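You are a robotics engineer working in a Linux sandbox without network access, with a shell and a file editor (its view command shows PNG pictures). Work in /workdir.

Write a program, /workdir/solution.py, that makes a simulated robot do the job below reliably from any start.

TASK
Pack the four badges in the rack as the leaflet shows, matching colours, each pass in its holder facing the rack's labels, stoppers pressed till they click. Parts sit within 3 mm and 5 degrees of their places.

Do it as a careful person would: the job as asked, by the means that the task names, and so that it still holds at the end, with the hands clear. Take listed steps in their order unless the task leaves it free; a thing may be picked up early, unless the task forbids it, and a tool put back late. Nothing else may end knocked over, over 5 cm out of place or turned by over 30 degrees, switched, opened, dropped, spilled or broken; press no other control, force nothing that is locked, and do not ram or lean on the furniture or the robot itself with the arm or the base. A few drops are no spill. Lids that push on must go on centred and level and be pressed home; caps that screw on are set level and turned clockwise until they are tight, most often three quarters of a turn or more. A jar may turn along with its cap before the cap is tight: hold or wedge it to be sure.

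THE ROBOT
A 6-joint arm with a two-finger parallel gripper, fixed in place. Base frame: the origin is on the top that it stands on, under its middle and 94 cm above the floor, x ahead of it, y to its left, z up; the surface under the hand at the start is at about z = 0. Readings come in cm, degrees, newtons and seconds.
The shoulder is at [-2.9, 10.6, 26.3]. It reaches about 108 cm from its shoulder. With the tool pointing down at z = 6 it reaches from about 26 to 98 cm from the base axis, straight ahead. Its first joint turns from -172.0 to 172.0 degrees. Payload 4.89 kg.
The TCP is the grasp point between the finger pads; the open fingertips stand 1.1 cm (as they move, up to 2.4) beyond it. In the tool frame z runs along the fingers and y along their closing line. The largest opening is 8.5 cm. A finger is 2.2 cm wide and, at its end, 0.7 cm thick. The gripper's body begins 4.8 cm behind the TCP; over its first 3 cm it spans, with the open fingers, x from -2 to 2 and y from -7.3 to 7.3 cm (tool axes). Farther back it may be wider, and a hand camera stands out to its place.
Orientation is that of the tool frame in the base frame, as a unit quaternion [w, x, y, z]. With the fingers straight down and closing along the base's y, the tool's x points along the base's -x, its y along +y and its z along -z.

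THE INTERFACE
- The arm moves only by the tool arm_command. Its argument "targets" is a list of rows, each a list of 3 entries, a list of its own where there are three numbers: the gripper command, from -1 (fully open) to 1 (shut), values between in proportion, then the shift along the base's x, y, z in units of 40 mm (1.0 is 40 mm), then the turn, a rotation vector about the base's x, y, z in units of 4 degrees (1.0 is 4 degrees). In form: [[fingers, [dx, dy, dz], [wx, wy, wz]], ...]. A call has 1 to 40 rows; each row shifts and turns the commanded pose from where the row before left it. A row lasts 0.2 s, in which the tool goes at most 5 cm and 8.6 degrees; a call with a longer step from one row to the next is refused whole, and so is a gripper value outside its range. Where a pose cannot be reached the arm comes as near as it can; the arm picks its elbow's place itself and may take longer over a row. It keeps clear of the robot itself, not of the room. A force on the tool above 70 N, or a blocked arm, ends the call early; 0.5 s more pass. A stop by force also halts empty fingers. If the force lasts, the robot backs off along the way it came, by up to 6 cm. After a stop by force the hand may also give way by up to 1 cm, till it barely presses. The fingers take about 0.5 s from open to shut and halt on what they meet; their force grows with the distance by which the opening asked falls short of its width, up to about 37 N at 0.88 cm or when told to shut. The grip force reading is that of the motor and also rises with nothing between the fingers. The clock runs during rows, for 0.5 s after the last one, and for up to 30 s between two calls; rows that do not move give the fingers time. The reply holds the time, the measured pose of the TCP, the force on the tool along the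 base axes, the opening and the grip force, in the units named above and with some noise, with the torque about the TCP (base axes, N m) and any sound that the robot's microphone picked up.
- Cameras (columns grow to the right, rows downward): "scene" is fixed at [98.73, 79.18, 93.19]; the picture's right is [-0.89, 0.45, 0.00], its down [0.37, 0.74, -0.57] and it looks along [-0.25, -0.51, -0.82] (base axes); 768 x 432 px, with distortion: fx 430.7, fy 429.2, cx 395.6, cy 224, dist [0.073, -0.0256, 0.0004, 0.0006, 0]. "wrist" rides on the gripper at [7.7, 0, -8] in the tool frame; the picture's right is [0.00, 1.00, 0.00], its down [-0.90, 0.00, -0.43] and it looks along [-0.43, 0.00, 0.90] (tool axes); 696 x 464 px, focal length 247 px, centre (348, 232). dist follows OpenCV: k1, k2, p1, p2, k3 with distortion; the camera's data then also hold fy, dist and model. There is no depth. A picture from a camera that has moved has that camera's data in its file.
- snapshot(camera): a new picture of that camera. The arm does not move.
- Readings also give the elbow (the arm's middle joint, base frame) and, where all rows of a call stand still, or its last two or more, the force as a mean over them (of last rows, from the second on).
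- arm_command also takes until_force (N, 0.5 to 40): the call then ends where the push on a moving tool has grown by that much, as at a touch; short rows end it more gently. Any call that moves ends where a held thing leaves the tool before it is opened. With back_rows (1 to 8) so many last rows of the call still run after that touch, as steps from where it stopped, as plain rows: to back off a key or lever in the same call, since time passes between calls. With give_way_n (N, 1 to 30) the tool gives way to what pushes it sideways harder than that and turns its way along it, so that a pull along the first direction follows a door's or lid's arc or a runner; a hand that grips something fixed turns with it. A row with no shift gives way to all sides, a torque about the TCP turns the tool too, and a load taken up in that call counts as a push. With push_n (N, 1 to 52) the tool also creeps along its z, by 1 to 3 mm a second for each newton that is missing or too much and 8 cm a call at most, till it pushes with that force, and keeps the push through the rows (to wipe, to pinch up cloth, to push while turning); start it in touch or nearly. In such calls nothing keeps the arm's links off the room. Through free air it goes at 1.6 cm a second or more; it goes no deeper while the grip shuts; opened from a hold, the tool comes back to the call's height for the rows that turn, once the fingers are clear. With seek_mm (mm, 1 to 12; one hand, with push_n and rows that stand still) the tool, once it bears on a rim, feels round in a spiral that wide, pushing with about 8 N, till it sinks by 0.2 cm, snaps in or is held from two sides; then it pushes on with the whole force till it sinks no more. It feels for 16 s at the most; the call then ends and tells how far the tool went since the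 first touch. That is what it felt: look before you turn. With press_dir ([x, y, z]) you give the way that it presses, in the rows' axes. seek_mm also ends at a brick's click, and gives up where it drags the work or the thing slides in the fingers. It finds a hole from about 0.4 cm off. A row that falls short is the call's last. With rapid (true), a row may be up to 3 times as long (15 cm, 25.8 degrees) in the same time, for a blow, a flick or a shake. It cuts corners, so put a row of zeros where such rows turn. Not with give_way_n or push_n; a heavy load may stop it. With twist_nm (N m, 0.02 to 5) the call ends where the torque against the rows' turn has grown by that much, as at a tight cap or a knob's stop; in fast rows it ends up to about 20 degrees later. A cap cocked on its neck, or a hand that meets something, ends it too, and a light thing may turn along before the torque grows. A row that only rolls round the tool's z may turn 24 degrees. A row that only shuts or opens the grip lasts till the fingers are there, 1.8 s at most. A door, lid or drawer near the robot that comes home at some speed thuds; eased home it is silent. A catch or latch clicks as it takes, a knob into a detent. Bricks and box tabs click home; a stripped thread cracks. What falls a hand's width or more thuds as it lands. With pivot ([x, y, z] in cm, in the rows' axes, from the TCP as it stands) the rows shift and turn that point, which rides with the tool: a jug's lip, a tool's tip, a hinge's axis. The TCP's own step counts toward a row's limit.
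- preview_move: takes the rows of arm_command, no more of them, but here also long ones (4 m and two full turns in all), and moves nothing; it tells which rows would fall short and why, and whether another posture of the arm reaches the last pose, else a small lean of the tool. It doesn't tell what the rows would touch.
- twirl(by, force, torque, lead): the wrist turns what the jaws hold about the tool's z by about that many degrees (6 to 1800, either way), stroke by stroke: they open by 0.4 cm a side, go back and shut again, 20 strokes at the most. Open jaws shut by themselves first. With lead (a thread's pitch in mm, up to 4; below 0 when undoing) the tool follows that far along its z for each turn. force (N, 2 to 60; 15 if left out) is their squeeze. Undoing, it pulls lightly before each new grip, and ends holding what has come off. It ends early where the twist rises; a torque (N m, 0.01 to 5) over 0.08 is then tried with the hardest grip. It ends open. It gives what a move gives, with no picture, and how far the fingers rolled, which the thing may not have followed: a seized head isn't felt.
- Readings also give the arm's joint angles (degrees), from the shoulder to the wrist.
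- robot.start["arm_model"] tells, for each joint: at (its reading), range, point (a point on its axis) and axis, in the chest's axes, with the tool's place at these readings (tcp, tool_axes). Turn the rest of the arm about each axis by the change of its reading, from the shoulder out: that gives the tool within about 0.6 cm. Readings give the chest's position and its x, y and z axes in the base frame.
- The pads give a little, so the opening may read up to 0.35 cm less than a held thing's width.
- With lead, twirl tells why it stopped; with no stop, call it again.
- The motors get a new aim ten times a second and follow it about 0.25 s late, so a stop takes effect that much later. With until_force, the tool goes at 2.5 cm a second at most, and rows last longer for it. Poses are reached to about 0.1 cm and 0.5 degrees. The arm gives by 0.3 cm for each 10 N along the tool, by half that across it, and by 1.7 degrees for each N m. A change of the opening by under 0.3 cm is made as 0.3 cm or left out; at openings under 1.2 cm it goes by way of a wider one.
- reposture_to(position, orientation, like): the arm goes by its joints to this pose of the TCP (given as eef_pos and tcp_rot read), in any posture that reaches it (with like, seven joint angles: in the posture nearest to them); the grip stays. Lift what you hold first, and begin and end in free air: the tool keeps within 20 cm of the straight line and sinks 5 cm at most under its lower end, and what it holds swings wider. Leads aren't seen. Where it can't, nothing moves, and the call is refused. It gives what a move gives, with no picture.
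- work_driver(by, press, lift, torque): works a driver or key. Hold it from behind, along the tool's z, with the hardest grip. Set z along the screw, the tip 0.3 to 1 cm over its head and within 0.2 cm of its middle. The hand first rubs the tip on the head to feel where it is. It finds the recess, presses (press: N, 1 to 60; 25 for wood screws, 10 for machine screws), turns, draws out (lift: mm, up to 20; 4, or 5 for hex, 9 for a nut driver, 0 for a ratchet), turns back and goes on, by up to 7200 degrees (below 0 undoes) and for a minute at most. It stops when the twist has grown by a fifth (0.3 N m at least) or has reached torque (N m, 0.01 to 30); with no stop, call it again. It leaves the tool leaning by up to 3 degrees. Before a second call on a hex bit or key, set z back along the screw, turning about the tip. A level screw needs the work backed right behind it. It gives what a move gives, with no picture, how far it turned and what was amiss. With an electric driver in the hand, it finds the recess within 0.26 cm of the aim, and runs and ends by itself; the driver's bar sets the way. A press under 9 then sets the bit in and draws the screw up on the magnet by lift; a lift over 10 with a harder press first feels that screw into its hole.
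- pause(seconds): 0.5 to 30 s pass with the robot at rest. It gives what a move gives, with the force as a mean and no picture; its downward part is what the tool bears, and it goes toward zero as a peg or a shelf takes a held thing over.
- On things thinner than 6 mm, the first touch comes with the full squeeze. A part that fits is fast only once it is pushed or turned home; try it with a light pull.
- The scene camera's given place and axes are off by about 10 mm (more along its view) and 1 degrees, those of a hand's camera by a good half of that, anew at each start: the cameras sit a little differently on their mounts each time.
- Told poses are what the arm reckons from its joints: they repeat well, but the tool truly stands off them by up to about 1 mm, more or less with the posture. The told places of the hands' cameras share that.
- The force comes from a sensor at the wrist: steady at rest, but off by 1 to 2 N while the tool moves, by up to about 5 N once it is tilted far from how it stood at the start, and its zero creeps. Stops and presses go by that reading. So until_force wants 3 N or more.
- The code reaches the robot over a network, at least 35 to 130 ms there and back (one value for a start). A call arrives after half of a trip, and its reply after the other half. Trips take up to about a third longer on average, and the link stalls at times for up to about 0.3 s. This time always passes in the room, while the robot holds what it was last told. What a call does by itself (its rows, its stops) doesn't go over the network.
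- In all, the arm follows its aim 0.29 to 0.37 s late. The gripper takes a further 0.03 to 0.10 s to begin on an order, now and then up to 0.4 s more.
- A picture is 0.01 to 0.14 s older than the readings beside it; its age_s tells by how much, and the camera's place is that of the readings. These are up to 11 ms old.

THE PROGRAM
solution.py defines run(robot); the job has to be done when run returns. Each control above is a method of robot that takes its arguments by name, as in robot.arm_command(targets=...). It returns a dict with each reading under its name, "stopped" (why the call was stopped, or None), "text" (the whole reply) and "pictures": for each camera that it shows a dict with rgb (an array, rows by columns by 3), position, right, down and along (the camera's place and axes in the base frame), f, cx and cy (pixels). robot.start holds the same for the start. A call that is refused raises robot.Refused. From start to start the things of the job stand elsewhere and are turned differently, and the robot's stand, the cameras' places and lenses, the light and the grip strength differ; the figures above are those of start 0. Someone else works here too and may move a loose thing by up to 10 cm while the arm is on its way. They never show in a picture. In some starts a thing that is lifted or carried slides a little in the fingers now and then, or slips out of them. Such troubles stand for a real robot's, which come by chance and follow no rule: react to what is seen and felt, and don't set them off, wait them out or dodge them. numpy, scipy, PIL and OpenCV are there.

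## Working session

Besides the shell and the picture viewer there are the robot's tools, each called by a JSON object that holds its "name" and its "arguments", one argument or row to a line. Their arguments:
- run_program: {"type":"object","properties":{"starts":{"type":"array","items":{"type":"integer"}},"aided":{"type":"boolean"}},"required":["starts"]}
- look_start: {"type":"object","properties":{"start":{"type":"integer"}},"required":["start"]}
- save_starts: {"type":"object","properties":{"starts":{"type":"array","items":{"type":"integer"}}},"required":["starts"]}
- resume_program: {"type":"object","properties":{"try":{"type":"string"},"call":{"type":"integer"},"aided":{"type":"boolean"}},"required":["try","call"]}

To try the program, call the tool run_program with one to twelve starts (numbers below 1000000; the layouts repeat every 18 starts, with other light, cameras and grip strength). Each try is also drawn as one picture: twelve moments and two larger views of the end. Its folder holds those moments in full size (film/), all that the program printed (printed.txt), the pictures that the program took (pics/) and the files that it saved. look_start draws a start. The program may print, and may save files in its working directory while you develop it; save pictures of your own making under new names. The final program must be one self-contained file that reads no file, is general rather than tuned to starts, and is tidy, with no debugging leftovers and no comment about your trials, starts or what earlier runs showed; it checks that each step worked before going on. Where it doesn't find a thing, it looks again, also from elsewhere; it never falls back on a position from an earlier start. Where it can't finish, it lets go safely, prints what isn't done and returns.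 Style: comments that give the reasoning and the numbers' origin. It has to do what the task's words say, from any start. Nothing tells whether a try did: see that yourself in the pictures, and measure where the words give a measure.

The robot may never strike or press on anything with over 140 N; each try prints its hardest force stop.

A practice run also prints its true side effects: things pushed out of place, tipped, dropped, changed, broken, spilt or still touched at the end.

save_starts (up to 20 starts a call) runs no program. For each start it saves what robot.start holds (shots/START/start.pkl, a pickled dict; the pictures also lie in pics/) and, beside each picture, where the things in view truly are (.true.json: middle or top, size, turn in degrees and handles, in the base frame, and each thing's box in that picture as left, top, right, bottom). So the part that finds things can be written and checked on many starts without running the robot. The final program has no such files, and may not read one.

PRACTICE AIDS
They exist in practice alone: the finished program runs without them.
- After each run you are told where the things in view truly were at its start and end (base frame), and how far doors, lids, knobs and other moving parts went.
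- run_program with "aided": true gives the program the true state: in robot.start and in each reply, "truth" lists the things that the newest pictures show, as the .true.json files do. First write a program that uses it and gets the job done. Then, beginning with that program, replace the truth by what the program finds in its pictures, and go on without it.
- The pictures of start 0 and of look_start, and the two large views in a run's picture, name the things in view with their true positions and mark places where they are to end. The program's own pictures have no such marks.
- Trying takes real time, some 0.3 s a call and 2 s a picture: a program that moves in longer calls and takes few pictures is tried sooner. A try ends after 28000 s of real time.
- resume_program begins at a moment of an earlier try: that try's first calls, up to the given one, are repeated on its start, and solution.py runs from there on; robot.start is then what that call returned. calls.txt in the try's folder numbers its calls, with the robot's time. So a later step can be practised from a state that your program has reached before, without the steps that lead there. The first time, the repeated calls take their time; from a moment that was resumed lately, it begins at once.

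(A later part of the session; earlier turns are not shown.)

```bash
cd /workdir && sed -n 481,640p src/g_pack.py; cat src/dd_fallen.py
```

```text
            tcheck('to take', 'stopper', fit.pose, 1.7)  #DBG
            yield fit.pose
        except Trouble:
            kit.refind_stopper(pose, 14)
            raise

    def roomiest(self, n, options, spare):
        """Of (cost, grasp, hold) for a stopper, the (grasp, hold) that best keeps the arm clear; or None."""
        pose, room, merits = self.kit.stoppers[n], self.kit.room((STOPPER, n)), []
        for cost, grasp, hold in options:
            if room.admits([pose @ grasp, raised(pose @ grasp, 6)], hold.opening, spare):
                merits.append((min(room.clearance(inverse(pose @ grasp), hold.opening), 0.75) - cost, (grasp, hold)))
        log('roomiest', len(merits), max([m[0] for m in merits], default=0))  #DBG
        return max(merits, key=lambda merit: merit[0], default=(0, None))[1]

    def drag_stopper(self, n):
        """Draws a stopper that no grip reaches nearer, with the shut fingertips pressing on its near end."""
        arm, kit, pose = self.arm, self.kit, self.kit.stoppers[n]
        end = min((shift(x, 0, STOPPER.hold.top) for x in (-3.9, 3.9)), key=lambda end: reach_of(pose @ end))
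        inward = (SHOULDER - apply(pose @ end, (0, 0, 0))) * (1, 1, 0)
        outward = np.degrees(np.arctan2(-inward[1], -inward[0])) - yaw_of(pose)
        hold = Hold(STOPPER.hold.top, 0, 0, 0)
        # The hand leans away from the robot, so the lower finger's outer edge is what touches.
        touches = [(abs(skew) / 400, end @ turn(z=outward + skew) @ turn(y=-lean) @ turn(z=90 * side) @ DOWN
                    @ shift(0, -0.7 * side, -finger_tip(0)), hold)
                   for skew in range(-30, 31, 10) for lean in range(20, 56, 5) for side in (-1, 1)]
        spare = -0.25                   # as a last resort, it uses up what the arm's model has in hand
        grasp, _ = self.roomiest(n, touches, spare) or (None, None)
        stroke = shift(*inward * 2 / np.linalg.norm(inward))    # the fingertips slide too: it follows by 0.4 cm
        if grasp is None or not kit.room((STOPPER, n)).admits([stroke @ pose @ grasp], 0, spare):
            raise Trouble("a stopper lies out of reach")
        log('== drag stopper', xyy(pose), 'lean', np.degrees(np.arccos(-grasp[2, 2])))  #DBG
        with self.at_stopper(n, grasp, hold) as pose:
            arm.straight(raised(pose @ grasp, 1))
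            if not arm.straight(raised(pose @ grasp, -0.5), step=0.1, until_force=4):
                arm.straight(stroke @ arm.aim, step=0.3, until_force=15)
            arm.rise(4)
        kit.refind_stopper(pose, 10)

    def fetch_stopper(self, n, k):
        """Takes a stopper that lies far off or hemmed in by any grip, and lays it where pocket k can be served."""
        kit, pose, room = self.kit, self.kit.stoppers[n], self.kit.room((STOPPER, n))
        # Farther off its middle than 2 cm, a skew grip would squeeze it out of the fingers.
        chosen = self.roomiest(n, (
            (abs(skew) / 400 + abs(x) / 40 + (1 + grasp[2, 2]) / 3, shift(x) @ turn(z=skew) @ grasp,
             STOPPER.hold._replace(opening=4.0 + abs(skew) / 13))
            for x in (0, -2, 2) for skew in range(-30, 31, 15) for grasp in grasps(STOPPER.hold, 55)), 0.05)
        if not chosen:
            return self.drag_stopper(n)
        grasp, hold = chosen
        for goal in kit.free_places(pose, 6, 4, (STOPPER, n)):
            if (room.admits([goal @ grasp, raised(goal @ grasp, 6)], hold.opening, 0.5)
                    and room.admits([raised(goal, z) @ next(grasps(STOPPER.hold, 0)) for z in (1.5, 12)], 8.5, 1.5)
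                    and self.plan(STOPPER, goal, (STOPPER, n), [k], 35)):
                break
        else:
            raise Trouble("there is no free place to lay a stopper")
        log('== fetch stopper', xyy(pose), 'to', xyy(goal), xyy(grasp), 'lean', np.degrees(np.arccos(-grasp[2, 2])))  #DBG
        with self.at_stopper(n, grasp, hold) as pose:
            self.take(pose, grasp, hold, 1.2)
        with self.minding(Stray(STOPPER, None)):
            self.lift(STOPPER)
            self.arm.travel(raised(goal @ self.grasp, 5), kit.room())
            self.put(goal, 0, 0, -0.2, 0.3, force=4)
            self.let_go(hold)
        kit.refind_stopper(goal, 8)

    def restore(self, stand):
        """Slides an emptied stand back to where it was pulled from."""
        if not self.slide(stand, stand.home):
            print(f"Not done: the stand of the {stand.kind.name}s could not be put back.")
        elif gap(stand.pose, stand.home)[0] > 2:
            raise Trouble("a stand stopped short of its place")
        stand.home = None

    def advance(self):
        kit, kind = self.kit, STEPS[min(self.kit.packed)]
        if not kit.explored:
            return kit.explore()
        away = [stand for stand in kit.stands.values() if stand.home is not None and not stand.parts]
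        if self.arm.blocked:            # only the leaflet is tall enough for that: it may have been moved
            self.arm.blocked = False
            kit.find_leaflet(kit.survey())
        if any(stray.fresh and self.pack_stray(stray) for stray in list(kit.strays)):
            return
        if kit.strays and not (kit.stoppers if kind is STOPPER else kit.stands[kind].parts):
            # With its neighbours gone, a part may be easier to see and to grip.
            stray = min(kit.strays, key=lambda stray: stray.searches)
            stray.searches += 1
            if stray.searches > 2:
                raise Stuck(f"a {kind.name} has fallen where it can't be found or gripped")
            kit.track_down(stray, stray.spot)
        elif away:
            self.restore(away[0])
        elif kind is STOPPER:
            self.pack_stopper()
        else:
            self.pack_from(kind)

    def pack(self):
        effort = collections.Counter()  # spent on each part: a setback counts three times as much as a step
        while min(self.kit.packed) < 4:
            effort[sum(self.kit.packed)] += 1
            try:
                self.advance()
            except Trouble as trouble:
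                _HELD[:] = []; log('! setback', trouble); _TAG[0] = 'setback'; self.arm.look(); log('! truth', [(t['name'][:12], t['centre'], t['tilt']) for t in _TRUTH[0] or [] if t['tilt'] > 4])  #DBG
                if self.arm.held:
                    raise
                effort[sum(self.kit.packed)] += 2
                print("Setback:", trouble)
            if max(effort.values()) > 18:
                raise Stuck("too many tries at one part")

    def withdraw(self):
        """Sets down what the hand still holds where it came from, and takes the hand clear."""
        arm = self.arm
        with contextlib.suppress(Trouble):
            self.put_back()
        with contextlib.suppress(Trouble):
            high = perch(arm.pose, 30)
            if high is not None:
                arm.travel(forward(high)[0], self.kit.room())

    def report(self):
        for k, done in enumerate(self.kit.packed):
            if done < 4:
                print(f"Not done: badge {k + 1} of 4 lacks its", ", ".join(kind.name for kind in STEPS[done:]))
        if min(self.kit.packed) == 4:
            print("All four badges are packed.")


def run(robot):
    packer = Packer(robot)
    _P[0] = packer  #DBG
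    try:
        packer.pack()
    except (Trouble, Stuck) as trouble:
        log('TROUBLE', trouble)  #DBG
        _TAG[0] = 'trouble'; packer.arm.look(); log('! truth', [(t['name'][:12], t['centre'], t['tilt']) for t in _TRUTH[0] or [] if t['tilt'] > 4])  #DBG
        print("Stopped:", trouble)
    packer.withdraw()
    packer.report()
    _TAG[0] = 'end'; packer.kit.rack is None or packer.kit.look_at(packer.kit.rack[:3, 3], yaw_of(packer.kit.rack) - 90, 12, 42, span=32 * packer.kit.rack[:3, 0]); log('cpu', time.process_time())  #DBG

# ------------------------------------------------------------------- seeing a fallen part

def on_edges(views, points, tangents):
    """How well each point, of rows of them, lies on an edge along its tangent in all views: up to 1."""
    total = count = 0
    for view in views:
        uv = view.project(points)
        way = unit(view.project(points + 0.1 * tangents) - uv) @ (1, -1j)
        total = total - (sample(view.edges, uv) @ (1, 1j) * way ** 2).real
        count = count + sample(view.free, uv)
    return total / np.maximum(count, 2.5)       # two views can agree by chance


def slid_sleeve(view, pose):
    """The pose of a held sleeve if the view shows that it has slid from the given one, else None.

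    The camera looks into its mouth and sees both rim and floor; the flat parts it sees only edge-on.
    """
    grip = shift(z=10)
    poses = np.array([pose @ shift(x, 0, z) @ grip @ turn(y=tilt) @ inv(grip) for x, z, tilt in itertools.product(
        np.arange(-1, 1.1, 0.1), np.arange(-2, 0.9, 0.2), np.arange(-14, 14.1, 0.7))])
    turns, across = poses[:, :3, :3].swapaxes(1, 2), np.abs(SLEEVE_ENDS.tangents[:, 1]) > 0.7
    scores = on_edges([view], SLEEVE_ENDS.points[across] @ turns + poses[:, None, :3, 3],
                      SLEEVE_ENDS.tangents[across] @ turns).mean(1)
    fit = max((Fit([view], SLEEVE_ENDS, guess, (0.3, 0.05, 0.3, 0.5, 2, 0.5), (2, 2))
               for guess in [pose, *poses[np.argsort(-scores)[:10]]]), key=lambda fit: fit.support)
    # The fit is good to 0.25 cm sideways, 0.5 cm in height and 1.5 degrees.  A sleeve that has
    # only sunk by less than 1 cm goes in as it is, and it can't move out of the pads' plane.
    move, spin = step_between(np.eye(4), inv(pose) @ fit.pose)
    log('in hand', move, spin, round(fit.support, 2))  #DBG
    if fit.support > 0.8 and (abs(move[0]) > 0.4 or abs(move[2]) > 1 or abs(spin[1]) > 2):
        return pose @ shift(move[0], 0, move[2]) @ turn(y=spin[1])
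    return None


def straight_edges(view, things):
    """The rays to both ends of each straight edge in a view, less the edges of the known things."""
    grey = np.uint8(np.clip(view.image.mean(2) * 15, 0, 255))
    lines = cv2.createLineSegmentDetector(quant=0.7).detect(grey)[0].reshape(-1, 2, 2)
    lines = lines[(np.linalg.norm(lines[:, 0] - lines[:, 1], axis=1) > 12) & sample(view.free, lines).all(1)]
    rays = np.dstack([(lines - view.centre) / view.f, np.ones((len(lines), 2))]) @ view.camera[:3, :3].T
    eye = view.camera[:3, 3]
    for pose, blocks in things:
        normal = unit(np.cross(rays[:, 0], rays[:, 1]))
        known = ~view.in_sight(eye + 150 * rays.mean(1), [(pose, np.add(blocks, [[-0.5], [0.5]]))])
        known &= np.abs(normal @ pose[:3, :3]).min(1) < 0.04
        if len(blocks) > 4:             # the rack and the stands are modelled edge for edge
            corners = unit(apply(pose, [corners_of(*b) for b in blocks]) - eye)
            known &= ((np.abs(corners @ normal.T) < 0.008).sum(1) > 1).any(0)
        rays = rays[~known]
    return rays


def distinct(rows, scores, room, spare, count):
    """Indices of the best rows of points that lie mostly clear of the known things, and apart."""
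    kept = []
    for k in np.argsort(-scores):
        if (len(kept) < count and (room.distance(rows[k]) > spare).mean() > 0.6
                and all(np.linalg.norm((rows[k] - rows[other]).mean(0)) > 0.6 for other in kept)):
            kept.append(k)
    return kept


def loose_edges(views, things, centre, radius):
    """The ends, in space, of edges that many views agree on and that belong to no known thing."""
    found = [np.zeros((0, 2, 3))]
    seen = [(view.camera[:3, 3], straight_edges(view, things)) for view in views]
    for (eye, rays), (other_eye, others) in itertools.permutations(seen, 2):
        # Each edge in one view is cut with the plane of each edge in the other.
        normal = unit(np.cross(others[:, 0], others[:, 1]))
        slant = np.einsum("aek,bk->abe", rays, normal) + 1e-12
        ends = eye + rays[:, None] * ((normal @ (other_eye - eye))[:, None] / slant)[..., None]
        middle, length = ends.mean(2), np.linalg.norm(ends[:, :, 0] - ends[:, :, 1], axis=2)
        overlap = np.einsum("abek,bk->abe", np.cross(others, (middle - other_eye)[:, :, None]), normal) * (1, -1) > 0
        sound = overlap & (np.abs(slant) > 0.1) & (ends[..., 2] > 0) & (ends[..., 2] < 15)
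        found.append(ends[sound.all(2) & (length > 2.5) & (length < 12.5)
                          & (np.linalg.norm(middle - centre, axis=2) < radius)])
    ends = np.concatenate(found)[:30000]        # the most rows that OpenCV samples at once
    if not len(ends):
        return ends
    rows, way = np.linspace(ends[:, 0], ends[:, 1], 12, axis=1)[:, 1:-1], ends[:, 1:] - ends[:, :1]
    scores = on_edges(views, rows, unit(way)).mean(1) * np.linalg.norm(way, axis=(1, 2)) ** 0.25
    return ends[distinct(rows, scores, Room(things), 0.1, 40)]


def guess_fallen(views, kind, things, centre, radius):
    """Likely poses of a part: it is laid against each loose edge and swung round it."""
    half_x, half_y, height = (3.5, 0, BUNDLE.size[2]) if kind is BUNDLE else kind.size
    end = upended(kind) if kind is STOPPER else np.eye(4)       # a stopper is as wide as that only at its top
    swings = np.array([turn(x=angle) @ corner @ end for angle in range(0, 360, 8)
                       for corner in (shift(half_x, half_y), shift(half_x, -half_y), turn(y=90) @ shift(half_x))])
    edges = loose_edges(views, things, centre, radius)
    poses = np.reshape([pose_of(a, [b - a, np.cross(UP, b - a), np.cross(b - a, np.cross(UP, b - a))]) @ swings
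                        for a, b in [*edges, *edges[:, ::-1]]], (-1, 4, 4))
    if not len(poses):
        return []
    shape = Shape(face_outline(half_x, 0, 0, height)) if kind is BUNDLE else FALLEN[kind]
    turns, along = poses[:, :3, :3].swapaxes(1, 2), np.abs(shape.tangents[::2, 0]) > 0.7
    rows = shape.points[::2] @ turns + poses[:, None, :3, 3]
    hits = on_edges(views, rows, shape.tangents[::2] @ turns)
    resting = np.abs(rows[..., 2].min(1) - 2) < 2.5     # on the table, a stand or the rack's walls
    scores = (hits[:, along].mean(1) + hits[:, ~along].mean(1)) * resting
    return [pose @ way for pose in poses[distinct(rows, scores, Room(things), -0.2, 25)]
            for way in (np.eye(4), upended(kind))]


def upended(kind):
    return shift(z=kind.size[2]) @ turn(y=180)


def resting_stopper(views, pose, hiders):
    """A stopper's edges are faint and alike, so a free fit may have it rolled the wrong way.  This
    gives the way of resting on the table that fits best, unless the free fit is clearly better."""
    level, shape = flat(*apply(pose, (0, 0, 0.85))[:2], yaw_of(pose)), FALLEN[STOPPER]
    fits = [Fit(views, shape, laid(level, angle), (0.3, 0.3, 0.3, 0, 3, 3), (4, 3, 2, 2), hiders)
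            for angle in STOPPER_RESTS]
    best = max(fits, key=lambda fit: fit.support * (abs(lowest(STOPPER, fit.pose)) < 0.25))
    return best.pose if best.support > 0.85 * Fit(views, shape, pose, hiders=hiders).support else pose


def fit_fallen(views, kind, guesses, room, hiders, likeness):
    """(merit, pose) of the best fit in all six freedoms.  A fit loses merit for what is hidden
    of it, for reaching into other things or hanging in the air, and by likeness(pose), 0 to 1."""
    shape, middle = FALLEN[kind], shift(z=kind.size[2] / 2)

    def judged(guess):
        fit = Fit(views, shape, guess, (1, 1, 1, 10, 10, 10), (4, 3, 2, 2), hiders)
        shown = sum(len(match.points) for match in fit.matches) / len(views) / len(shape.points)
        distance = room.distance(apply(fit.pose, shape.points))
        rests = (distance > -0.15).mean() * (distance.min() < 0.6)
        return fit.support * np.sqrt(shown) * rests * likeness(fit.pose), fit.pose

    fits = [judged(guess) for guess in guesses]
    # Edges side by side trap a fit, so the best ones start again from a little way off.
    for nudges in np.random.default_rng(0).normal(0, (0.25,) * 3 + (4,) * 3, (2, 5, 6)):
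        fits += [judged(pose @ middle @ shift(*nudge[:3]) @ turn(*nudge[3:]) @ inv(middle))
                 for _, pose in sorted(fits, key=lambda fit: -fit[0])[:4] for nudge in nudges]
    return max(fits, key=lambda fit: fit[0], default=(0, None))
```

```bash
cd /workdir && cat src/f_kit.py
```

```text
# ------------------------------------------------------------------------- finding the kit

# log(red / green), log(blue / green) and log lightness against the table, as the wrist camera shows them.
COLOURS = {"orange": (0.55, -0.8, -0.95), "black": (0.12, -0.15, -1.35),
           "blue": (-0.25, 0.35, -0.95), "green": (-0.25, -0.4, -1.0)}
# For each coloured kind: the patch that shows its colour, lines that cross a mark on one face only,
# and the spread along them that parts the marked face from the plain one (below 0: the back is marked).
# A pass's front goes from white to its band (over 0.2 against under 0.07); a holder's back has a clip
# (over 0.11 against under 0.06).
MARKS = {PASS: (patch(2.0, 0.1, 7.0, 7.9), patch(1.8, 0.1, 4.7, 7.7).swapaxes(0, 1), 0.14),
         BUNDLE: (patch(2.8, 0.6, 3.2, 4.8), patch(1.4, 0.2, 6.6, 8.6), -0.08)}


def hue(tints):
    """One colour from several views of a patch, in the terms of COLOURS."""
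    red, green, blue = np.average([colour for _, colour in tints], 0, [weight for weight, _ in tints])
    return np.array([red - green, blue - green, (red + green + blue) / 3])


def name_colours(hues, names):
    """Gives each hue another of the names; None unless one way of doing so is clearly the best."""
    ways = sorted((np.sum(np.subtract(hues, [COLOURS[name] for name in way]) ** 2), way)
                  for way in itertools.permutations(names))
    # Swapping even the two closest of the four colours adds over 0.5.
    return ways[0][1] if len(ways) == 1 or ways[1][0] - ways[0][0] > 0.3 else None


def part_tints(views, kind, pose, hiders):
    """The tints of a part's coloured patch, on both of its faces."""
    return [t for side in (0, 180) for t in tint(views, pose @ turn(z=side), MARKS[kind][0], (0, 1, 0), hiders)]


def facing(views, kind, pose, hiders):
    """Above 0 if a part's front is where the pose has it, below if its back is; a close look counts about 1."""
    _, lines, limit = MARKS[kind]
    return sum(weight * front * np.sign(limit) * np.clip(2 * np.log(spread / abs(limit)), -1, 1) for front in (1, -1)
               for weight, spread in pattern(views, pose @ turn(z=90 - 90 * front), lines, hiders))


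def likeness(views, kind, colour, pose, hiders):
    """How much the colours at a pose look like those of the part, 0 to 1."""
    if kind in MARKS:
        tints = part_tints(views, kind, pose, hiders)
        # Turned up to the lamp, a colour looks up to twice as strong.
        errors = [min(np.sum((hue([t]) - np.multiply(COLOURS[colour], (k, k, 1))) ** 2) for k in (1, 1.5, 2))
                  for t in tints]
        return np.exp(-np.array(errors)).sum() / max(len(tints), 2)
    if kind is STOPPER:                 # white, whichever side is up
        tints = tint(views, pose, filled([block(0, 0, 3.5, 0.2, 1, 1)], 0.4), pose[2, :3], hiders)
        return 1 if tints and np.abs(hue(tints)[:2]).max() < 0.2 else 0.3
    # A sleeve's floor is bluer than its open mouth, by 0.1 or more.
    ends = [[t for side in (UP, -UP) for t in tint(views, pose, filled([block(0, 0, 3, 0.4, z, z)], 0.4), side, hiders)]
            for z in (0.1, 11.5)]
    return 0.8 if not all(ends) or (hue(ends[0]) - hue(ends[1])) @ (-1, 1, 0) < 0 else 1


class Stray:
    """A part that has fallen; its pose is None as long as it has not been found."""

    def __init__(self, kind, colour):
        self.kind, self.colour, self.pose = kind, colour, None
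        self.spot = None                # where it was lost or last seen
        self.fresh = False              # whether it has just been seen, so that its pose can be trusted
        self.searches = 0               # how often it was sought again, with nothing else left to do


class Stand:
    """A stand, and the parts still in it as {slot: (colour, turn of the part's front)}."""

    def __init__(self, kind, pose):
        self.kind, self.pose = kind, pose
        self.parts = {slot: (None, 0) for slot in kind.slots}
        self.studied = False
        self.home = None                # where it stood before it was pulled nearer

    def part(self, slot):
        return self.pose @ shift(*slot, 1.0) @ turn(z=self.parts[slot][1])


class Kit:
    """What is known of the things on the table, and the looks that find it out."""

    def __init__(self, arm):
        self.arm, self.rack, self.leaflet = arm, None, None
        self.stands, self.stoppers, self.strays = {}, [], []
        self.explored = False
        self.labels = []                # each pocket's colour
        self.packed = [0] * 4           # how many of the four steps are done at each pocket

    def things(self, *without, sight=False):
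        """All known things but the named ones, as (pose, blocks) that bar the arm or else the sight."""
        # The arm keeps off the rack and the stands as wholes, unless a fallen part may lie between their walls.
        things, fine = {}, sight or self.strays
        if self.rack is not None:
            things["rack"] = self.rack, RACK.blocks if fine else [RACK.blocks[0], block(0, 0, 20.5, 1.75, 0, 4)]
            things.update({k: (self.rack, [self.badge(k)]) for k in range(4) if self.packed[k]})
        if self.leaflet is not None:
            things["board"] = self.leaflet @ LEAFLET_LEAN, [block(0, -0.25, 21.8, 0.25, 0, 29.9)]
            things["prop"] = self.leaflet, [block(0, -10, 15, 10, 0, 1), block(0, -13, 11, 6, 0, 9)]
        for kind, stand in self.stands.items():
            things[kind] = stand.pose, kind.stand.blocks if fine else [block(0, 0, *kind.base, 0, kind.top)]
            half_x, half_y, height = kind.size
            for slot in stand.parts:
                things[kind, slot] = stand.part(slot), kind.opaque if sight else [block(0, 0, half_x, half_y + 0.4, 0, height)]
        for k, pose in enumerate(self.stoppers):
            things[STOPPER, k] = pose, [STOPPER.body]
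        for stray in self.strays:
            if stray.pose is not None:
                things[stray] = stray.pose, stray.kind.opaque if sight else [stray.kind.body]
        return [thing for name, thing in things.items() if name not in without]

    def room(self, *without):
        return Room(self.things(*without))

    def hiders(self, *without):
        return self.things(*without, sight=True)

    def stand_hiders(self, stand):
        """What would hide a stand at a pose: the other things, and the parts that move with it."""
        kind = stand.kind
        others = self.hiders(kind, *((kind, slot) for slot in stand.parts))
        return lambda pose: others + [(pose @ shift(*slot, 1.0), kind.opaque) for slot in stand.parts]

    def rack_hiders(self, held):
        others = self.hiders("rack", *range(4)) + held
        return lambda pose: others + [(pose, [self.badge(k) for k in range(4) if self.packed[k]])]

    def badge(self, k):
        return block(POCKET_X[k], 0, *SLEEVE.size[:2], 0, RIM + 1.2 * (self.packed[k] > 3))

    def on_table(self, points):
        """Whether the points lie among the things, and so on the table, whose edges are not known."""
        corners = [apply(pose, corners_of(*b)) for pose, blocks in self.things("board") for b in blocks]
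        hull = cv2.convexHull(np.vstack(corners + [np.zeros((1, 3))])[:, :2].astype(np.float32))
        return all(cv2.pointPolygonTest(hull, p[:2].tolist(), True) > -0.5 for p in points)

    def free_places(self, near, half_x, half_y, *without):
        """Places on the table, the nearest first, with a patch of this size and 2 cm more clear round them."""
        room, patch_points = self.room(*without), filled([block(0, 0, half_x, half_y, 3, 3)], 2)
        spots = [apply(self.rack, (x, y, 0)) for x in range(-40, 41, 4) for y in range(-40, 21, 4)]
        for spot in sorted(spots, key=lambda spot: np.linalg.norm(spot - near[:3, 3])):
            for yaw in range(0, 360, 45):
                place = flat(*spot[:2], yaw_of(near) + yaw)
                around = apply(place, patch_points)
                if room.distance(around).min() > 2.9 and self.on_table(around):
                    yield place

    def handy_places(self, stray, half_x, half_y):
        """Free places for a stray, beginning in its direction at the middle of the arm's reach."""
        spot = SHOULDER[:2] + 65 * unit(stray.pose[:2, 3] - SHOULDER[:2])
        return self.free_places(flat(*spot, 0), half_x, half_y, stray)

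    def look_at(self, point, azimuth, slant, distance=28, span=(0, 0, 0)):
        """A view of the point from about this side and slant, as a list; empty if the arm can't get it.

        It also takes in the places that lie span to either side of the point.
        """
        arm, room = self.arm, self.room()
        outward = np.degrees(np.arctan2(point[1], point[0] - SHOULDER[0]))
        leans = sorted(itertools.product((0, -20, 20, -40, -60), (0, -25, 25)), key=np.linalg.norm)
        for aside, extra in itertools.product((0, -20, 20, -40, 40), (0, 8)):
            eye = point + apply(turn(z=azimuth + aside) @ turn(y=slant), UP * (distance + extra))
            for ahead, across in leans:
                tools = [turn(z=outward) @ turn(across, ahead) @ turn(z=yaw) @ DOWN for yaw in range(0, 360, 20)]
                for tool in sorted(tools, key=lambda tool: gap(tool, arm.pose)[1]):
                    tool[:3, 3] = eye - apply(tool, arm.mount.true[:3, 3])
                    x, y, z = apply(inv(tool @ arm.mount.true), point + np.outer((0, -1, 1), span)).T
                    # The point has to show above the fingers, with room round it.
                    if (abs(x[0]) < 0.7 * z[0] and -0.5 * z[0] < y[0] < -0.22 * z[0] and tool[2, 3] > 15
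                            and (abs(x) < 1.3 * z).all() and (abs(y + 0.35 * z) < 0.4 * z).all()
                            and room.admits([tool], 8.5, 2) and arm.route(tool, room)):
                        arm.travel(tool, room)
                        return [arm.look()]
        return []

    def look_over(self, pose):
        """A view from nearly straight above, leaning to the robot's side."""
        return self.look_at(pose[:3, 3], np.degrees(np.arctan2(-pose[1, 3], -pose[0, 3])), 10, 34)

    def sweep(self, radius, height, azimuths):
        """Views along an arc high over the table, with the pictures' long side pointing outward."""
        arm, room, views = self.arm, self.room(), []
        for azimuth in sorted(azimuths, reverse=bool(azimuth_of(arm.pose) > np.mean(azimuths))):
            tool = flat(*SHOULDER[:2], azimuth) @ shift(radius, 0, height) @ turn(z=-90) @ DOWN
            if room.admits([tool], 8.5, 2) and room.swings([arm.joints[0], inverse(tool)[0]], 1):
                arm.travel(tool, room)
                views.append(arm.look())
        return views

    def survey(self):
        """Views all over the table, from lower down than the first ones."""
        return self.sweep(64, 47, range(-80, 101, 20))     # farther round, the robot's mast is in the way

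    def roll_views(self, point, height):
        """Four views from one place over the point.  Only the last joint turns, so that the arm's
        own error, which changes with its posture, is the same in all of them."""
        room, joints = self.room(), None
        outward = np.degrees(np.arctan2(point[1], point[0] - SHOULDER[0]))
        rolls = np.array([-135, -45, 45, 135]) * (1 if self.arm.joints[5] < 0 else -1)
        for level in range(height, 45, 3):
            joints = perch(flat(*point[:2], outward) @ DOWN, level)
            tools = [forward([*joints[:5], roll])[0] for roll in rolls] if joints is not None else []
            if tools and all(room.admits([tool], 8.5, 2) for tool in tools):
                return [self.arm.travel(tool, room) or self.arm.look() for tool in tools]
        return []

    def explore(self):
        """Finds the rack, calibrates the camera on it, and finds everything else."""
        arm = self.arm
        if self.rack is None:           # with nothing known, the hand goes straight up, above the 27 cm of the leaflet
            arm.rise(max(45 - arm.pose[2, 3], 0), step=4)
        self.stands, self.stoppers = {}, []
        _TAG[0] = 'survey'  #DBG
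        views = []
        # The shoulder could swing into the leaflet, too, so the arm goes no farther right than the rack.
        for azimuth in range(90, -91, -30):
            views += self.sweep(52, 58, [azimuth])
            score, rack = rough_rack(views)
            if score > 0.8 and azimuth < azimuth_of(rack) + 15:
                break
        if score < 0.55:
            views += self.survey()
            score, rack = rough_rack(views)
        if score < 0.55:
            raise Trouble("the rack was not found")
        _TAG[0] = 'high'  #DBG
        high = self.roll_views(rack[:3, 3], 32)
        views += high
        fit = calibrate(views, rack, 4)
        self.rack = fit.pose
        log('high calibration', xyy(self.rack), fit.support, arm.mount.true[:3, 3])  #DBG
        if fit.support < SURE:
            raise Trouble("the views of the rack do not agree")
        self.find_leaflet(views)
        _TAG[0] = 'survey'  #DBG
        views += self.sweep(52, 58, [azimuth - 30, azimuth - 60])
        if not self.read_labels(views):
            for side, x in itertools.product((-90, 90), (-10, 10)):
                views += self.look_at(apply(self.rack, (x, 0, 0)), yaw_of(self.rack) + side, 20, 40)
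            if not self.read_labels(views):
                raise Trouble("the rack's labels could not be read")
        for kind in (SLEEVE, BUNDLE, PASS):
            if not self.find_stand(kind, views, self.rack, 60):
                views += self.survey()
                if not self.find_stand(kind, views, self.rack, 90):
                    raise Trouble(f"the stand of the {kind.name}s was not found")
        # The inserts need the camera right to 0.05 cm at close range, so it is calibrated again there.
        _TAG[0] = 'low'  #DBG
        ends = sorted((apply(self.rack, (x, 0, 0)) for x in (-7, 7)), key=np.linalg.norm)
        low = self.roll_views(ends[0], 17)
        fit = fit_mount(low + high, self.rack, self.hiders("rack"))
        log('low calibration', xyy(fit.pose), fit.support, arm.mount.true[:3, 3])  #DBG
        if fit.support < 0.65:          # a true fit has over 0.8, a trapped one about 0.5
            raise Trouble("the camera could not be calibrated")
        self.rack = fit.pose
        views += low
        self.leaflet = fit_leaflet(views, self.leaflet).pose
        self.spot_stoppers(views, self.rack, 65)
        self.explored = True
        for pose in self.stoppers: tcheck('stopper', 'stopper', pose, 1.7)  #DBG

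    def read_labels(self, views):
        """Turns the rack's frame so that y points to the labels; returns whether their colours were clear."""
        hiders, sides = self.hiders(), []
        for rack in (self.rack, self.rack @ turn(z=180)):
            tints = [tint(views, rack @ shift(x), filled([block(0, 2.55, 3.6, 0.3, 1.25, 1.25)], 0.3), UP, hiders)
                     + tint(views, rack @ shift(x), patch(3.6, 1.8, 1.9, 3.4), (0, 1, 0), hiders) for x in POCKET_X]
            seen = [hue(t) for t in tints if t]
            sides.append((np.std(seen, 0).sum() if len(seen) > 1 else 0, rack, seen))
        spread, self.rack, seen = max(sides, key=lambda side: side[0])
        log('labels', [round(float(s[0]), 2) for s in sides], np.array(seen))  #DBG
        # Plain wood spreads by 0.15, the labels by about 1.
        self.labels = name_colours(seen, COLOURS) if spread > 0.4 and len(seen) == 4 else None
        return bool(self.labels)

    def find_leaflet(self, views):
        """The leaflet faces the rack from one side, and is found only so that the arm keeps off it."""
        beside = [(apply(self.rack, (0, -32 * side, 0)), 22, yaw_of(self.rack) + 90 - 90 * side + np.arange(-27, 28, 1.5))
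                  for side in (1, -1)]
        for regions in (beside, [(self.rack[:3, 3], 70, np.arange(0, 360, 2))]):
            fits = [fit_leaflet(views, pose)
                    for region in regions for _, pose in search(views, LEAFLET, *region, 5, cell=0.5)]
            # Up to a fifth of the points lie on some edge by chance.
            best = max(fits, key=lambda fit: (fit.support - 0.2) * sum(len(match.points) for match in fit.matches))
            log('leaflet', xyy(best.pose), [round(float(f.support), 2) for f in fits])  #DBG
            if best.support > FOUND:
                self.leaflet = best.pose
                return
        raise Trouble("the leaflet, which the arm has to keep off, was not found")

    def find_stand(self, kind, views, near, radius):
        """Puts a stand at its likeliest place where no other wooden thing is; returns whether there was one."""
        others = Room([(self.rack, [block(0, 0, 21.2, 3.2, 0, 4)])] + [
            (s.pose, [block(0, 0, *k.base, 0, 4)]) for k, s in self.stands.items() if k is not kind])
        for score, pose in search(views, kind.stand, near[:2, 3], radius, range(0, 180, 4), 60, 0.5, wooden=True):
            if score > 0.3 and others.distance(apply(pose, kind.stand.points) * (1, 1, 0) + 2 * UP).min() > -1:
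                log('stand', kind.name, xyy(pose), score)  #DBG
                stand = self.stands.setdefault(kind, Stand(kind, pose))
                stand.pose = pose if (inv(stand.pose) @ pose)[0, 0] > 0 else pose @ turn(z=180)
                return True
        return False

    def study(self, kind):
        """Looks at a stand from both sides for its exact place and its parts' colours and fronts.

        Returns how far it stands from where it was thought to be.
        """
        stand = self.stands[kind]
        _TAG[0] = 'study ' + kind.name  #DBG
        before, views = stand.pose, []
        # 30 degrees sees well over the nearer row.  One view alone can't tell the slots' edges apart.
        for sides, slant, distance in (((-90, 90), 30, 28), ((-90, 90), 12, 34), ((-130, -50, 50, 130), 38, 34)):
            for side in sides:
                views += self.look_at(apply(stand.pose, (0, 0, 5)), yaw_of(stand.pose) + side, slant, distance,
                                      span=9 * stand.pose[:3, 0])
            if len(views) < 2:
                continue
            fit = relocate(views, kind.stand, stand.pose, self.stand_hiders(stand))
            if fit.support < SURE and self.find_stand(kind, views, before, 20):
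                fit = locate(views, kind.stand, stand.pose, *NEAR, self.stand_hiders(stand))
            stand.pose = fit.pose if fit.support > FOUND else before
            log('studied', kind.name, xyy(fit.pose), fit.support, len(views))  #DBG
            unread = kind in MARKS and any(colour is None for colour, _ in stand.parts.values())
            if fit.support > SURE and (not unread or self.read_parts(stand, views)):
                break
        else:
            raise Trouble(f"the {kind.name}s in their stand could not be made out")
        if stand.home is not None and gap(before, stand.pose)[0] > 2:
            stand.home = stand.pose @ inv(before) @ stand.home  # someone else has moved it
        stand.studied = True
        for slot in stand.parts: tcheck(str(stand.parts[slot]), kind.name, stand.part(slot), kind.size[2])  #DBG
        return gap(before, stand.pose)[0]

    def study_rack(self):
        """Looks at the whole rack from two places.  Returns how far it stands from where it was thought to be.

        The hand holds a part and does not turn for this, since a part that hangs askew may swivel in the fingers.
        """
        def shown(tool):
            x, y, z = apply(inv(tool @ arm.mount.true) @ self.rack, RACK.points).T
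            return np.mean((abs(x) < 1.2 * z) & (-0.85 * z < y) & (y < 0.45 * z))   # the rest is the gripper's

        _TAG[0] = 'study rack'  #DBG
        arm, room, views = self.arm, self.room(), []
        axes = shift(*-arm.aim[:3, 3]) @ arm.aim
        for y in (-12, 12, -26, 26, 0):     # the far side may be out of reach
            tools = [shift(*apply(self.rack, (x, y, z))) @ axes for x in range(-40, 41, 4) for z in (30, 36)]
            for tool in sorted(tools, key=lambda tool: gap(tool, arm.pose)[0] / 200 - shown(tool)):
                if len(views) < 2 and shown(tool) > 0.4 and room.admits([tool], 8.5, 2) and arm.route(tool, room):
                    arm.travel(tool, room)
                    views.append(arm.look())
                    break
        fit = relocate(views, RACK, self.rack, self.rack_hiders([]))
        log('! studied rack', xyy(inv(self.rack) @ fit.pose), fit.support, len(views))  #DBG
        if fit.support < FOUND:
            raise Trouble("the rack was not found again")
        moved, self.rack = gap(self.rack, fit.pose)[0], fit.pose
        return moved

    def read_parts(self, stand, views):
        """Finds each part's colour and front.  Returns whether the views showed them well enough."""
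        parts = [(views, stand.kind, stand.pose @ shift(*slot, 1.0), self.hiders((stand.kind, slot)))
                 for slot in stand.parts]
        tints, votes = [part_tints(*part) for part in parts], [facing(*part) for part in parts]
        # A part whose own faces tell little is taken to face as the others in its stand do.
        log('votes', np.array(votes, float))  #DBG
        votes = np.array(votes) + 0.25 * sum(votes)
        wanted = [c for c, done in zip(self.labels, self.packed) if done == STEPS.index(stand.kind)]
        colours = all(tints) and name_colours([hue(t) for t in tints], wanted)
        log('hues', np.array([hue(t) for t in tints if t]), colours, 'votes', votes)  #DBG
        if not colours or np.abs(votes).min() < 0.4:
            return False
        for slot, colour, vote in zip(list(stand.parts), colours, votes):
            stand.parts[slot] = colour, 0 if vote > 0 else 180
        return True

    def spot_stoppers(self, views, near, radius):
        """Adds the stoppers within the radius that are not known yet, the surest first."""
        hiders, taken = self.hiders(), self.room()
        top = filled([block(0, 0, 3.6, 0.6, 1.7, 1.7)], 0.6)
        found = []
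        for score, pose in search(views, STOPPER_HEAD, near[:2, 3], radius, range(0, 180, 5), 30, 0.35, hiders=hiders):
            fit = Fit(views, STOPPER_HEAD, pose, hiders=hiders)
            tints = tint(views, fit.pose, top, UP, hiders)
            if fit.support > 0.4: log('  stopper?', xyy(fit.pose), score, fit.support, hue(tints) if tints else None)  #DBG
            if tints and fit.support > SURE and taken.distance(apply(fit.pose, top)).min() > 0:
                # A stopper's top is white.  It is darker than the table only in a shadow, and then has to fit
                # all the better: true ones reach 1.25 to 1.9 by this measure, other edges up to 1.2.
                merit = score + fit.support + min(hue(tints)[2], 0)
                if merit > 1.22 and np.abs(hue(tints)[:2]).max() < 0.2:
                    found.append((merit, fit.pose))
        for _, pose in sorted(found, key=lambda f: -f[0]):
            if (len(self.stoppers) < sum(done < 4 for done in self.packed)
                    and self.room().distance(apply(pose, top)).min() > 0):
                self.stoppers.append(pose)

    def refind_stopper(self, near, radius):
        """Looks for a stopper that has been moved; if none lies there as it should, it may have tipped over."""
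        known = len(self.stoppers)
        self.spot_stoppers(self.look_over(near), near, radius)
        if len(self.stoppers) == known:
            self.strays.append(Stray(STOPPER, None))
            self.track_down(self.strays[-1], near[:3, 3])

    def seek_stoppers(self):
        """Looks for a missing stopper: from high up again, then more closely all round the rack."""
        _TAG[0] = 'seek'  #DBG
        self.spot_stoppers(self.survey(), self.rack, 75)
        for y, x in itertools.product((-20, 10), (0, 30, -30, 55, -55)):
            if not self.stoppers:
                spot = self.rack @ shift(x, y)
                self.spot_stoppers(self.look_over(spot), spot, 24)
        if not self.stoppers:
            raise Trouble("a stopper was not found")

    def look_round(self, point, count, slant, distance):
        return [view for azimuth in range(slant, slant + 360, 360 // count)
                for view in self.look_at(point, azimuth, slant, distance)]

    def back_in_stand(self, stray, views):
        """Whether a stray stands straight in a slot of its stand; if so it counts as the stand's again."""
        kind, stand, hiders = stray.kind, self.stands[stray.kind], self.hiders(stray)
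        for slot in set(kind.slots) - set(stand.parts):
            pose = stand.pose @ shift(*slot, 1.0)
            support = Fit(views, FALLEN[kind], pose, (0.02, 0.02, 0.02, 0.3, 0.05, 0.05), hiders=hiders).support
            vote = facing(views, kind, pose, hiders) if kind in MARKS else 1
            log('  in slot?', slot, round(support, 2), vote, likeness(views, kind, stray.colour, pose, hiders))  #DBG
            if support > FOUND and abs(vote) > 0.2 and likeness(views, kind, stray.colour, pose, hiders) > 0.4:
                stand.parts[slot] = stray.colour, 0 if vote > 0 else 180
                self.strays.remove(stray)
                return True
        return False

    def track_down(self, stray, spot):
        """Looks for a stray round a spot, and then round its likeliest place until closer looks bear that out."""
        def credit(pose):
            as_expected = expected is not None and gap(pose, expected)[0] < 1.5
            return likeness(views, kind, stray.colour, pose, hiders) * (1.5 if as_expected else 1)

        def best(guesses, centre, radius):
            guesses = guesses + guess_fallen(views, kind, things, centre, radius)
            if kind is SLEEVE:          # upright on the table, it is too faint to show single edges
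                guesses += [pose for _, pose in search(views, FALLEN[kind], centre, radius, range(0, 180, 5), 20, 0.35)
                            if Room(things).distance(apply(pose, FALLEN[kind].points + UP)).min() > 0][:5]
            merit, pose = fit_fallen(views, kind, guesses, Room(things), hiders, credit)  #DBG
            if pose is not None: log('! tracked', len(views), round(merit, 2), apply(pose, (0, 0, kind.size[2] / 2)), 'z', pose[:3, 2], 'y', pose[:3, 1]); tcheck('tracked', kind.name, pose, kind.size[2])  #DBG
            return merit, pose  #DBG
            return fit_fallen(views, kind, guesses, Room(things), hiders, credit)

        kind, expected, things, hiders = stray.kind, stray.pose, self.things(stray), self.hiders(stray)
        stray.spot, stray.pose, stray.fresh = np.r_[spot[:2], 3], None, False
        _TAG[0] = 'track ' + kind.name  #DBG
        views = self.look_round(stray.spot, 6, 22, 36)
        if kind in self.stands and self.back_in_stand(stray, views):
            return
        # True fits score 0.25 to 0.75, and false ones up to 0.38.
        merit, pose = best([] if expected is None else [expected @ turn(x=a) for a in range(-27, 28, 9)], stray.spot, 28)
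        if merit < 0.38:
            views += self.survey()
            merit, pose = best([] if pose is None else [pose], stray.spot, 50)
        for slant in (30, 14, 38):
            if merit < 0.15:
                break
            stray.pose, before = pose, apply(pose, (0, 0, kind.size[2] / 2))
            views = views[-7:] + self.look_round(before, 4, slant, 26)
            merit, pose = best([pose, pose @ upended(kind)], before, 12)
            middle = apply(pose, (0, 0, kind.size[2] / 2))
            vote = facing(views, kind, pose, hiders) if kind in MARKS else 1
            if merit > 0.2 and np.linalg.norm(middle - before) < 1 and abs(vote) > 0.4:
                pose = resting_stopper(views, pose, hiders) if kind is STOPPER else pose
                log('! tracked 0 0 [0,0,0] z', pose[:3, 2]); tcheck('tracked', kind.name, pose, kind.size[2])  #DBG
                foot = lowest(kind, pose)       # whatever reaches down to the table rests on it
                stray.pose = raised(pose, -foot * (foot < 0.4)) @ turn(z=0 if vote > 0 else 180)
                stray.spot, stray.fresh = middle, True
                return
        stray.pose = None
```

```bash
cd /workdir && cat src/b_shapes.py; cat dev/s3.py; cat dev/g1.py | head -40
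```

```text
# --------------------------------------------------------------------------------- shapes

def outline(x, y, half_x, half_y, z):
    """The four edges of a level rectangle."""
    corners = [(x + a * half_x, y + b * half_y, z) for a, b in ((-1, -1), (1, -1), (1, 1), (-1, 1))]
    return list(zip(corners, corners[1:] + corners[:1]))


def face_outline(half_x, y, z0, z1):
    """The four edges of an upright rectangle: foot, side, top, side."""
    corners = [(-half_x, y, z0), (half_x, y, z0), (half_x, y, z1), (-half_x, y, z1)]
    return list(zip(corners, corners[1:] + corners[:1]))


def block(x, y, half_x, half_y, z0, z1):
    return (x - half_x, y - half_y, z0), (x + half_x, y + half_y, z1)


def filled(blocks, spacing):
    """Points all through the blocks."""
    return np.array([p for low, high in blocks for p in itertools.product(
        *(np.linspace(a, b, 1 + int(np.ceil(abs(b - a) / spacing))) for a, b in zip(low, high)))])


def walls(x, y, outer, inner, top):
    """The four walls of a pocket, as blocks."""
    (a, b), (c, d) = outer, inner
    return ([block(x, y + s * (b + d) / 2, a, (b - d) / 2, 0, top) for s in (-1, 1)]
            + [block(x + s * (a + c) / 2, y, (a - c) / 2, b, 0, top) for s in (-1, 1)])


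class Shape:
    """The edges that a thing shows, as points with tangents, and the blocks that hide them."""

    def __init__(self, edges, blocks=(), spacing=0.5):
        points, tangents = [], []
        for start, end in np.array(edges, float):
            length = np.linalg.norm(end - start)
            count = max(1, int(length / spacing))
            points += [start + (end - start) * (k + 1) / (count + 1) for k in range(count)]
            tangents += [(end - start) / length] * count
        self.points, self.tangents = np.array(points), np.array(tangents)
        self.blocks = np.array(blocks, float).reshape(-1, 2, 3)


# All sizes below were measured by fitting these outlines to calibrated close-ups of the kit.
POCKET_X = (15.6, 5.2, -5.2, -15.6)     # the rack's pockets, left to right as seen from its labels


def rack_shape():
    edges, blocks = outline(0, 0, 21.2, 3.2, 1.2), [block(0, 0, 21.2, 3.2, -1, 1.2)]
    for x in POCKET_X:
        edges += outline(x, 0, 4.9, 1.745, 4.0) + outline(x, 0, 4.25, 1.1, 3.75)
        blocks += walls(x, 0, (4.9, 1.745), (4.25, 1.1), 3.75)
    return Shape(edges, blocks)


def leaflet_shape():
    """The board's outline and its long printed lines."""
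    lines = [((-21, 0), (21, 0)), ((-21, 30), (21, 30)), ((-21, 0), (-21, 30)), ((21, 0), (21, 30)),
             ((-20, 26.8), (20, 26.8)), ((-20, 13.6), (20, 13.6)), ((-20, 7.35), (-6.4, 7.35)), ((-20, 5.3), (-6.4, 5.3))]
    return Shape([apply(LEAFLET_LEAN, [(x, 0, z) for x, z in line]) for line in lines], spacing=1.0)


def patch(half_x, y, z0, z1):
    """Level rows of points all over an upright rectangle on a thing's face."""
    x, z = np.meshgrid(np.linspace(-half_x, half_x, 12), np.linspace(z0, z1, 12))
    return np.dstack([x, np.full_like(x, y), z])


# How a thing is gripped: the height of its top, how far below that the fingertips go, the
# opening to come with, and the width that the gripper then reads.
Hold = collections.namedtuple("Hold", "top depth opening width")


class Kind:
    """One sort of part: its half width, half thickness and height, and how it is gripped."""

    def __init__(self, name, size, hold):
        self.name, self.size, self.hold = name, size, Hold(size[2], *hold)
        self.body = block(0, 0, *size[:2], 0, size[2])
        self.opaque = [self.body]       # the blocks that hide what lies behind it


class Slotted(Kind):
    """A sort of part that comes upright in a stand with four slots (all widths are halves)."""

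    def __init__(self, name, size, hold, opaque, slot, outer, inner, top):
        super().__init__(name, size, hold)
        self.top = top
        self.opaque = [block(0, 0, *b) for b in opaque]     # these allow for its leaning either way in its slot
        self.base = (slot[0] + outer[0] + 0.25, slot[1] + outer[1] + 0.85)
        self.slots = [(a * slot[0], b * slot[1]) for a in (-1, 1) for b in (-1, 1)]
        edges, blocks = outline(0, 0, *self.base, 1.0), [block(0, 0, *self.base, -1, 1.0)]
        for x, y in self.slots:
            edges += outline(x, y, *outer, top) + outline(x, y, *inner, top)
            blocks += walls(x, y, outer, inner, top)
        self.stand = Shape(edges, blocks)
        # The stand is pulled by an empty slot: by its outer wall if a finger fits in, else by both walls.
        thickness = outer[1] - inner[1] if inner[1] > 1 else 2 * outer[1]
        self.handle, self.handle_offset = Hold(top, 1.3, thickness + 1.8, thickness), outer[1] - thickness / 2


LEAFLET_LEAN = shift(z=0.62) @ turn(x=30.35)
RACK, LEAFLET = rack_shape(), leaflet_shape()
SLEEVE = Slotted("sleeve", (4.2, 1.05, 11.6), (2.6, 4.5, 2.1), [],
                 slot=(5.3, 3.8), outer=(4.8, 1.65), inner=(4.3, 1.15), top=2.8)
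BUNDLE = Slotted("bundle", (3.7, 0.65, 10.4), (1.9, 2.5, 0.16), [(3.8, 0.8, 0, 5.8), (3.6, 0.45, 0, 10.5)],
                 slot=(4.8, 4.2), outer=(4.1, 0.8), inner=(3.57, 0.28), top=2.8)
PASS = Slotted("pass", (2.7, 0.04, 8.56), (1.8, 2.5, 0.08), [(2.8, 0.15, 0, 4), (2.8, 0.35, 4, 8.6)],
               slot=(3.8, 3.0), outer=(3.3, 0.57), inner=(2.85, 0.12), top=3.2)
# A stopper is held by its head alone: fingertips lower than that would land on the sleeve's rim.
STOPPER = Kind("stopper", (4.2, 1.05, 1.7), (0.95, 4.0, 2.1))
STOPPER_HEAD = Shape(outline(0, 0, 4.2, 1.05, 1.7) + outline(0, 0, 4.2, 1.05, 0.6),
                     [block(0, 0, 4.2, 1.05, 0.6, 1.7)], 0.3)
STOPPER_RESTS = (0, 62, -62, 90, -90, 180)      # its rolls at rest: on the plug, on plug and head, on a side, on its top
SLEEVE_ENDS = Shape(outline(0, 0, 4.2, 1.05, 11.6) + outline(0, 0, 4.2, 1.05, 0.1), spacing=0.3)    # rim and floor
STEPS = [SLEEVE, BUNDLE, PASS, STOPPER]
# What shows of a part that has fallen: a sleeve's floor, rim and side seams; a holder's plate and
# the lanyard wound round it; a pass's outline; a stopper's head and the narrower plug under it.
FALLEN = {SLEEVE: Shape([edge for z in (0, 11.25, 11.6) for edge in outline(0, 0, 4.2, 1.05, z)]
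                        + face_outline(4.2, 0, 0.5, 11.1)[1::2] + face_outline(3.95, 0, 0.5, 11.1)[1::2]),
          BUNDLE: Shape(face_outline(3.5, -0.1, 0, 10.4)
                        + face_outline(3.6, 0.6, 2.8, 5.7) + face_outline(3.6, -0.6, 2.8, 5.7),
                        [block(0, -0.1, 3.5, 0.08, 0, 10.4), block(0, 0, 3.6, 0.6, 2.8, 5.7)]),
          PASS: Shape(face_outline(2.7, 0, 0, 8.56)),
          STOPPER: Shape(outline(0, 0, 4.2, 1.05, 1.7) + outline(0, 0, 4.2, 1.05, 0.6) + outline(0, 0, 3.97, 0.81, 0),
                         [block(0, 0, 4.2, 1.05, 0.6, 1.7), block(0, 0, 3.97, 0.81, 0, 0.6)], 0.3)}
# A lying part can only be gripped across its width, with the fingertips just off the table.
# That would buckle a pass.
ACROSS = {SLEEVE: Hold(1.05, 1.55, 8.5, 8.4), BUNDLE: Hold(0.65, 1.2, 8.5, 7.0), STOPPER: Hold(1.7, 1.4, 8.5, 8.4)}
RIM = 12.8                              # the top of a sleeve in the rack


def rolled(angle):
    """A stopper turned about its long middle line."""
    return shift(z=0.85) @ turn(x=angle) @ shift(z=-0.85)


def lowest(kind, pose):
    return apply(pose, FALLEN[kind].points)[:, 2].min()


def laid(place, angle):
    """A stopper that touches the table at a place, rolled by an angle."""
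    return raised(place @ rolled(angle), -lowest(STOPPER, rolled(angle)))
from g1 import *
import os; os.chdir('/tmp')
def setup(d,i):
    v,=load(d,[i]); k=kit_of(v,True); P=Packer.__new__(Packer); P.kit=k; P.arm=k.arm; P.arm.joints=inverse(v.tool); return v,k,P
def why(start,target,room,opening):
    goal=inverse(target); print('q',start,goal,[round(room.clearance(q,opening),1) for q in (start,goal)])
    for h in (0,22,30,38,46,56):
        stops=[start,*([perch(forward(start)[0],h),perch(target,h)] if h else []),goal]
        print(h,[None if a is None or b is None else round(min(room.clearance(q,opening) for q in glide(a,b)),1) for a,b in zip(stops,stops[1:])])
if __name__=='__main__':
  for d,i in (('042_start108',int(sys.argv[1])),('042_start118',int(sys.argv[2]))):
    v,k,P=setup(d,i); s=k.strays[-1] if k.strays else None
    if s is None: continue
    got={}
    def take_stray(stray,g,h,sl): got['g']=g; got['pose']=stray.pose
    def set_down(b): got['b']=b; raise Stuck
    P.take_stray=take_stray; P.set_down=set_down
    try: P.stand_up(s,lambda pose:P.plan(STOPPER,pose,s,[0,1,2,3],55))
    except Stuck: pass
    room=k.room(); T=got['pose']@got['g']
    why(inverse(v.tool),above(T,4.4),room,8.5); why(inverse(raised(T,6)),raised(got['b']@got['g'],5),k.room(s),8.5)
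from fl import *
def episodes(run):
    """(dir, views, truth of the stray, state) for each track_down"""
    out=[]
    for d in sorted(glob.glob(f'/workdir/runs/{run}*')):
        d=d.split('/')[-1]; cur=None
        for l in open(f'/workdir/runs/{d}/log.txt'):
            if l.startswith('look'):
                w=l.split()
                if w[2]=='track':
                    if cur is None or cur['new']: cur=dict(d=d,kind=w[3],v=[],fits=[],new=False); out.append(cur)
                    cur['v'].append(int(w[1]))
                else: cur=None
            elif l.startswith('! tracked') and cur:
                w=l.split(); n=int(w[2]); vec=[np.array(ast.literal_eval(x)) for x in re.findall(r'\[.*?\]',l)]
                if cur['fits'] and n<=cur['fits'][-1][0]:
                    old=cur; cur=dict(d=d,kind=old['kind'],v=old['v'][-n:],fits=[],new=False); old['v']=old['v'][:-n]; out.append(cur)
                cur['fits'].append((n,float(w[3]),*vec))
    return out
def load(d,idx):
    s=int(d.split('start')[1]); m=Mount(start(s%18)); V=[lv(f'/workdir/runs/{d}/v{i:03d}.pkl',m) for i in idx]; m.true=V[-1].saved; m.margin=5; return V
def fitpose(e,k=-1):
    n,mer,c,z,y=e['fits'][k]; K={K.name:K for K in STEPS}[e['kind']]; return pose_of(c,[np.cross(y,z),y,z])@shift(z=-K.size[2]/2)
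if __name__=='__main__':
    E=episodes('035')
    for i,e in enumerate(E): print(i,e['d'],e['v'][:1],len(e['v']),[(f[0],f[1]) for f in e['fits']])
```

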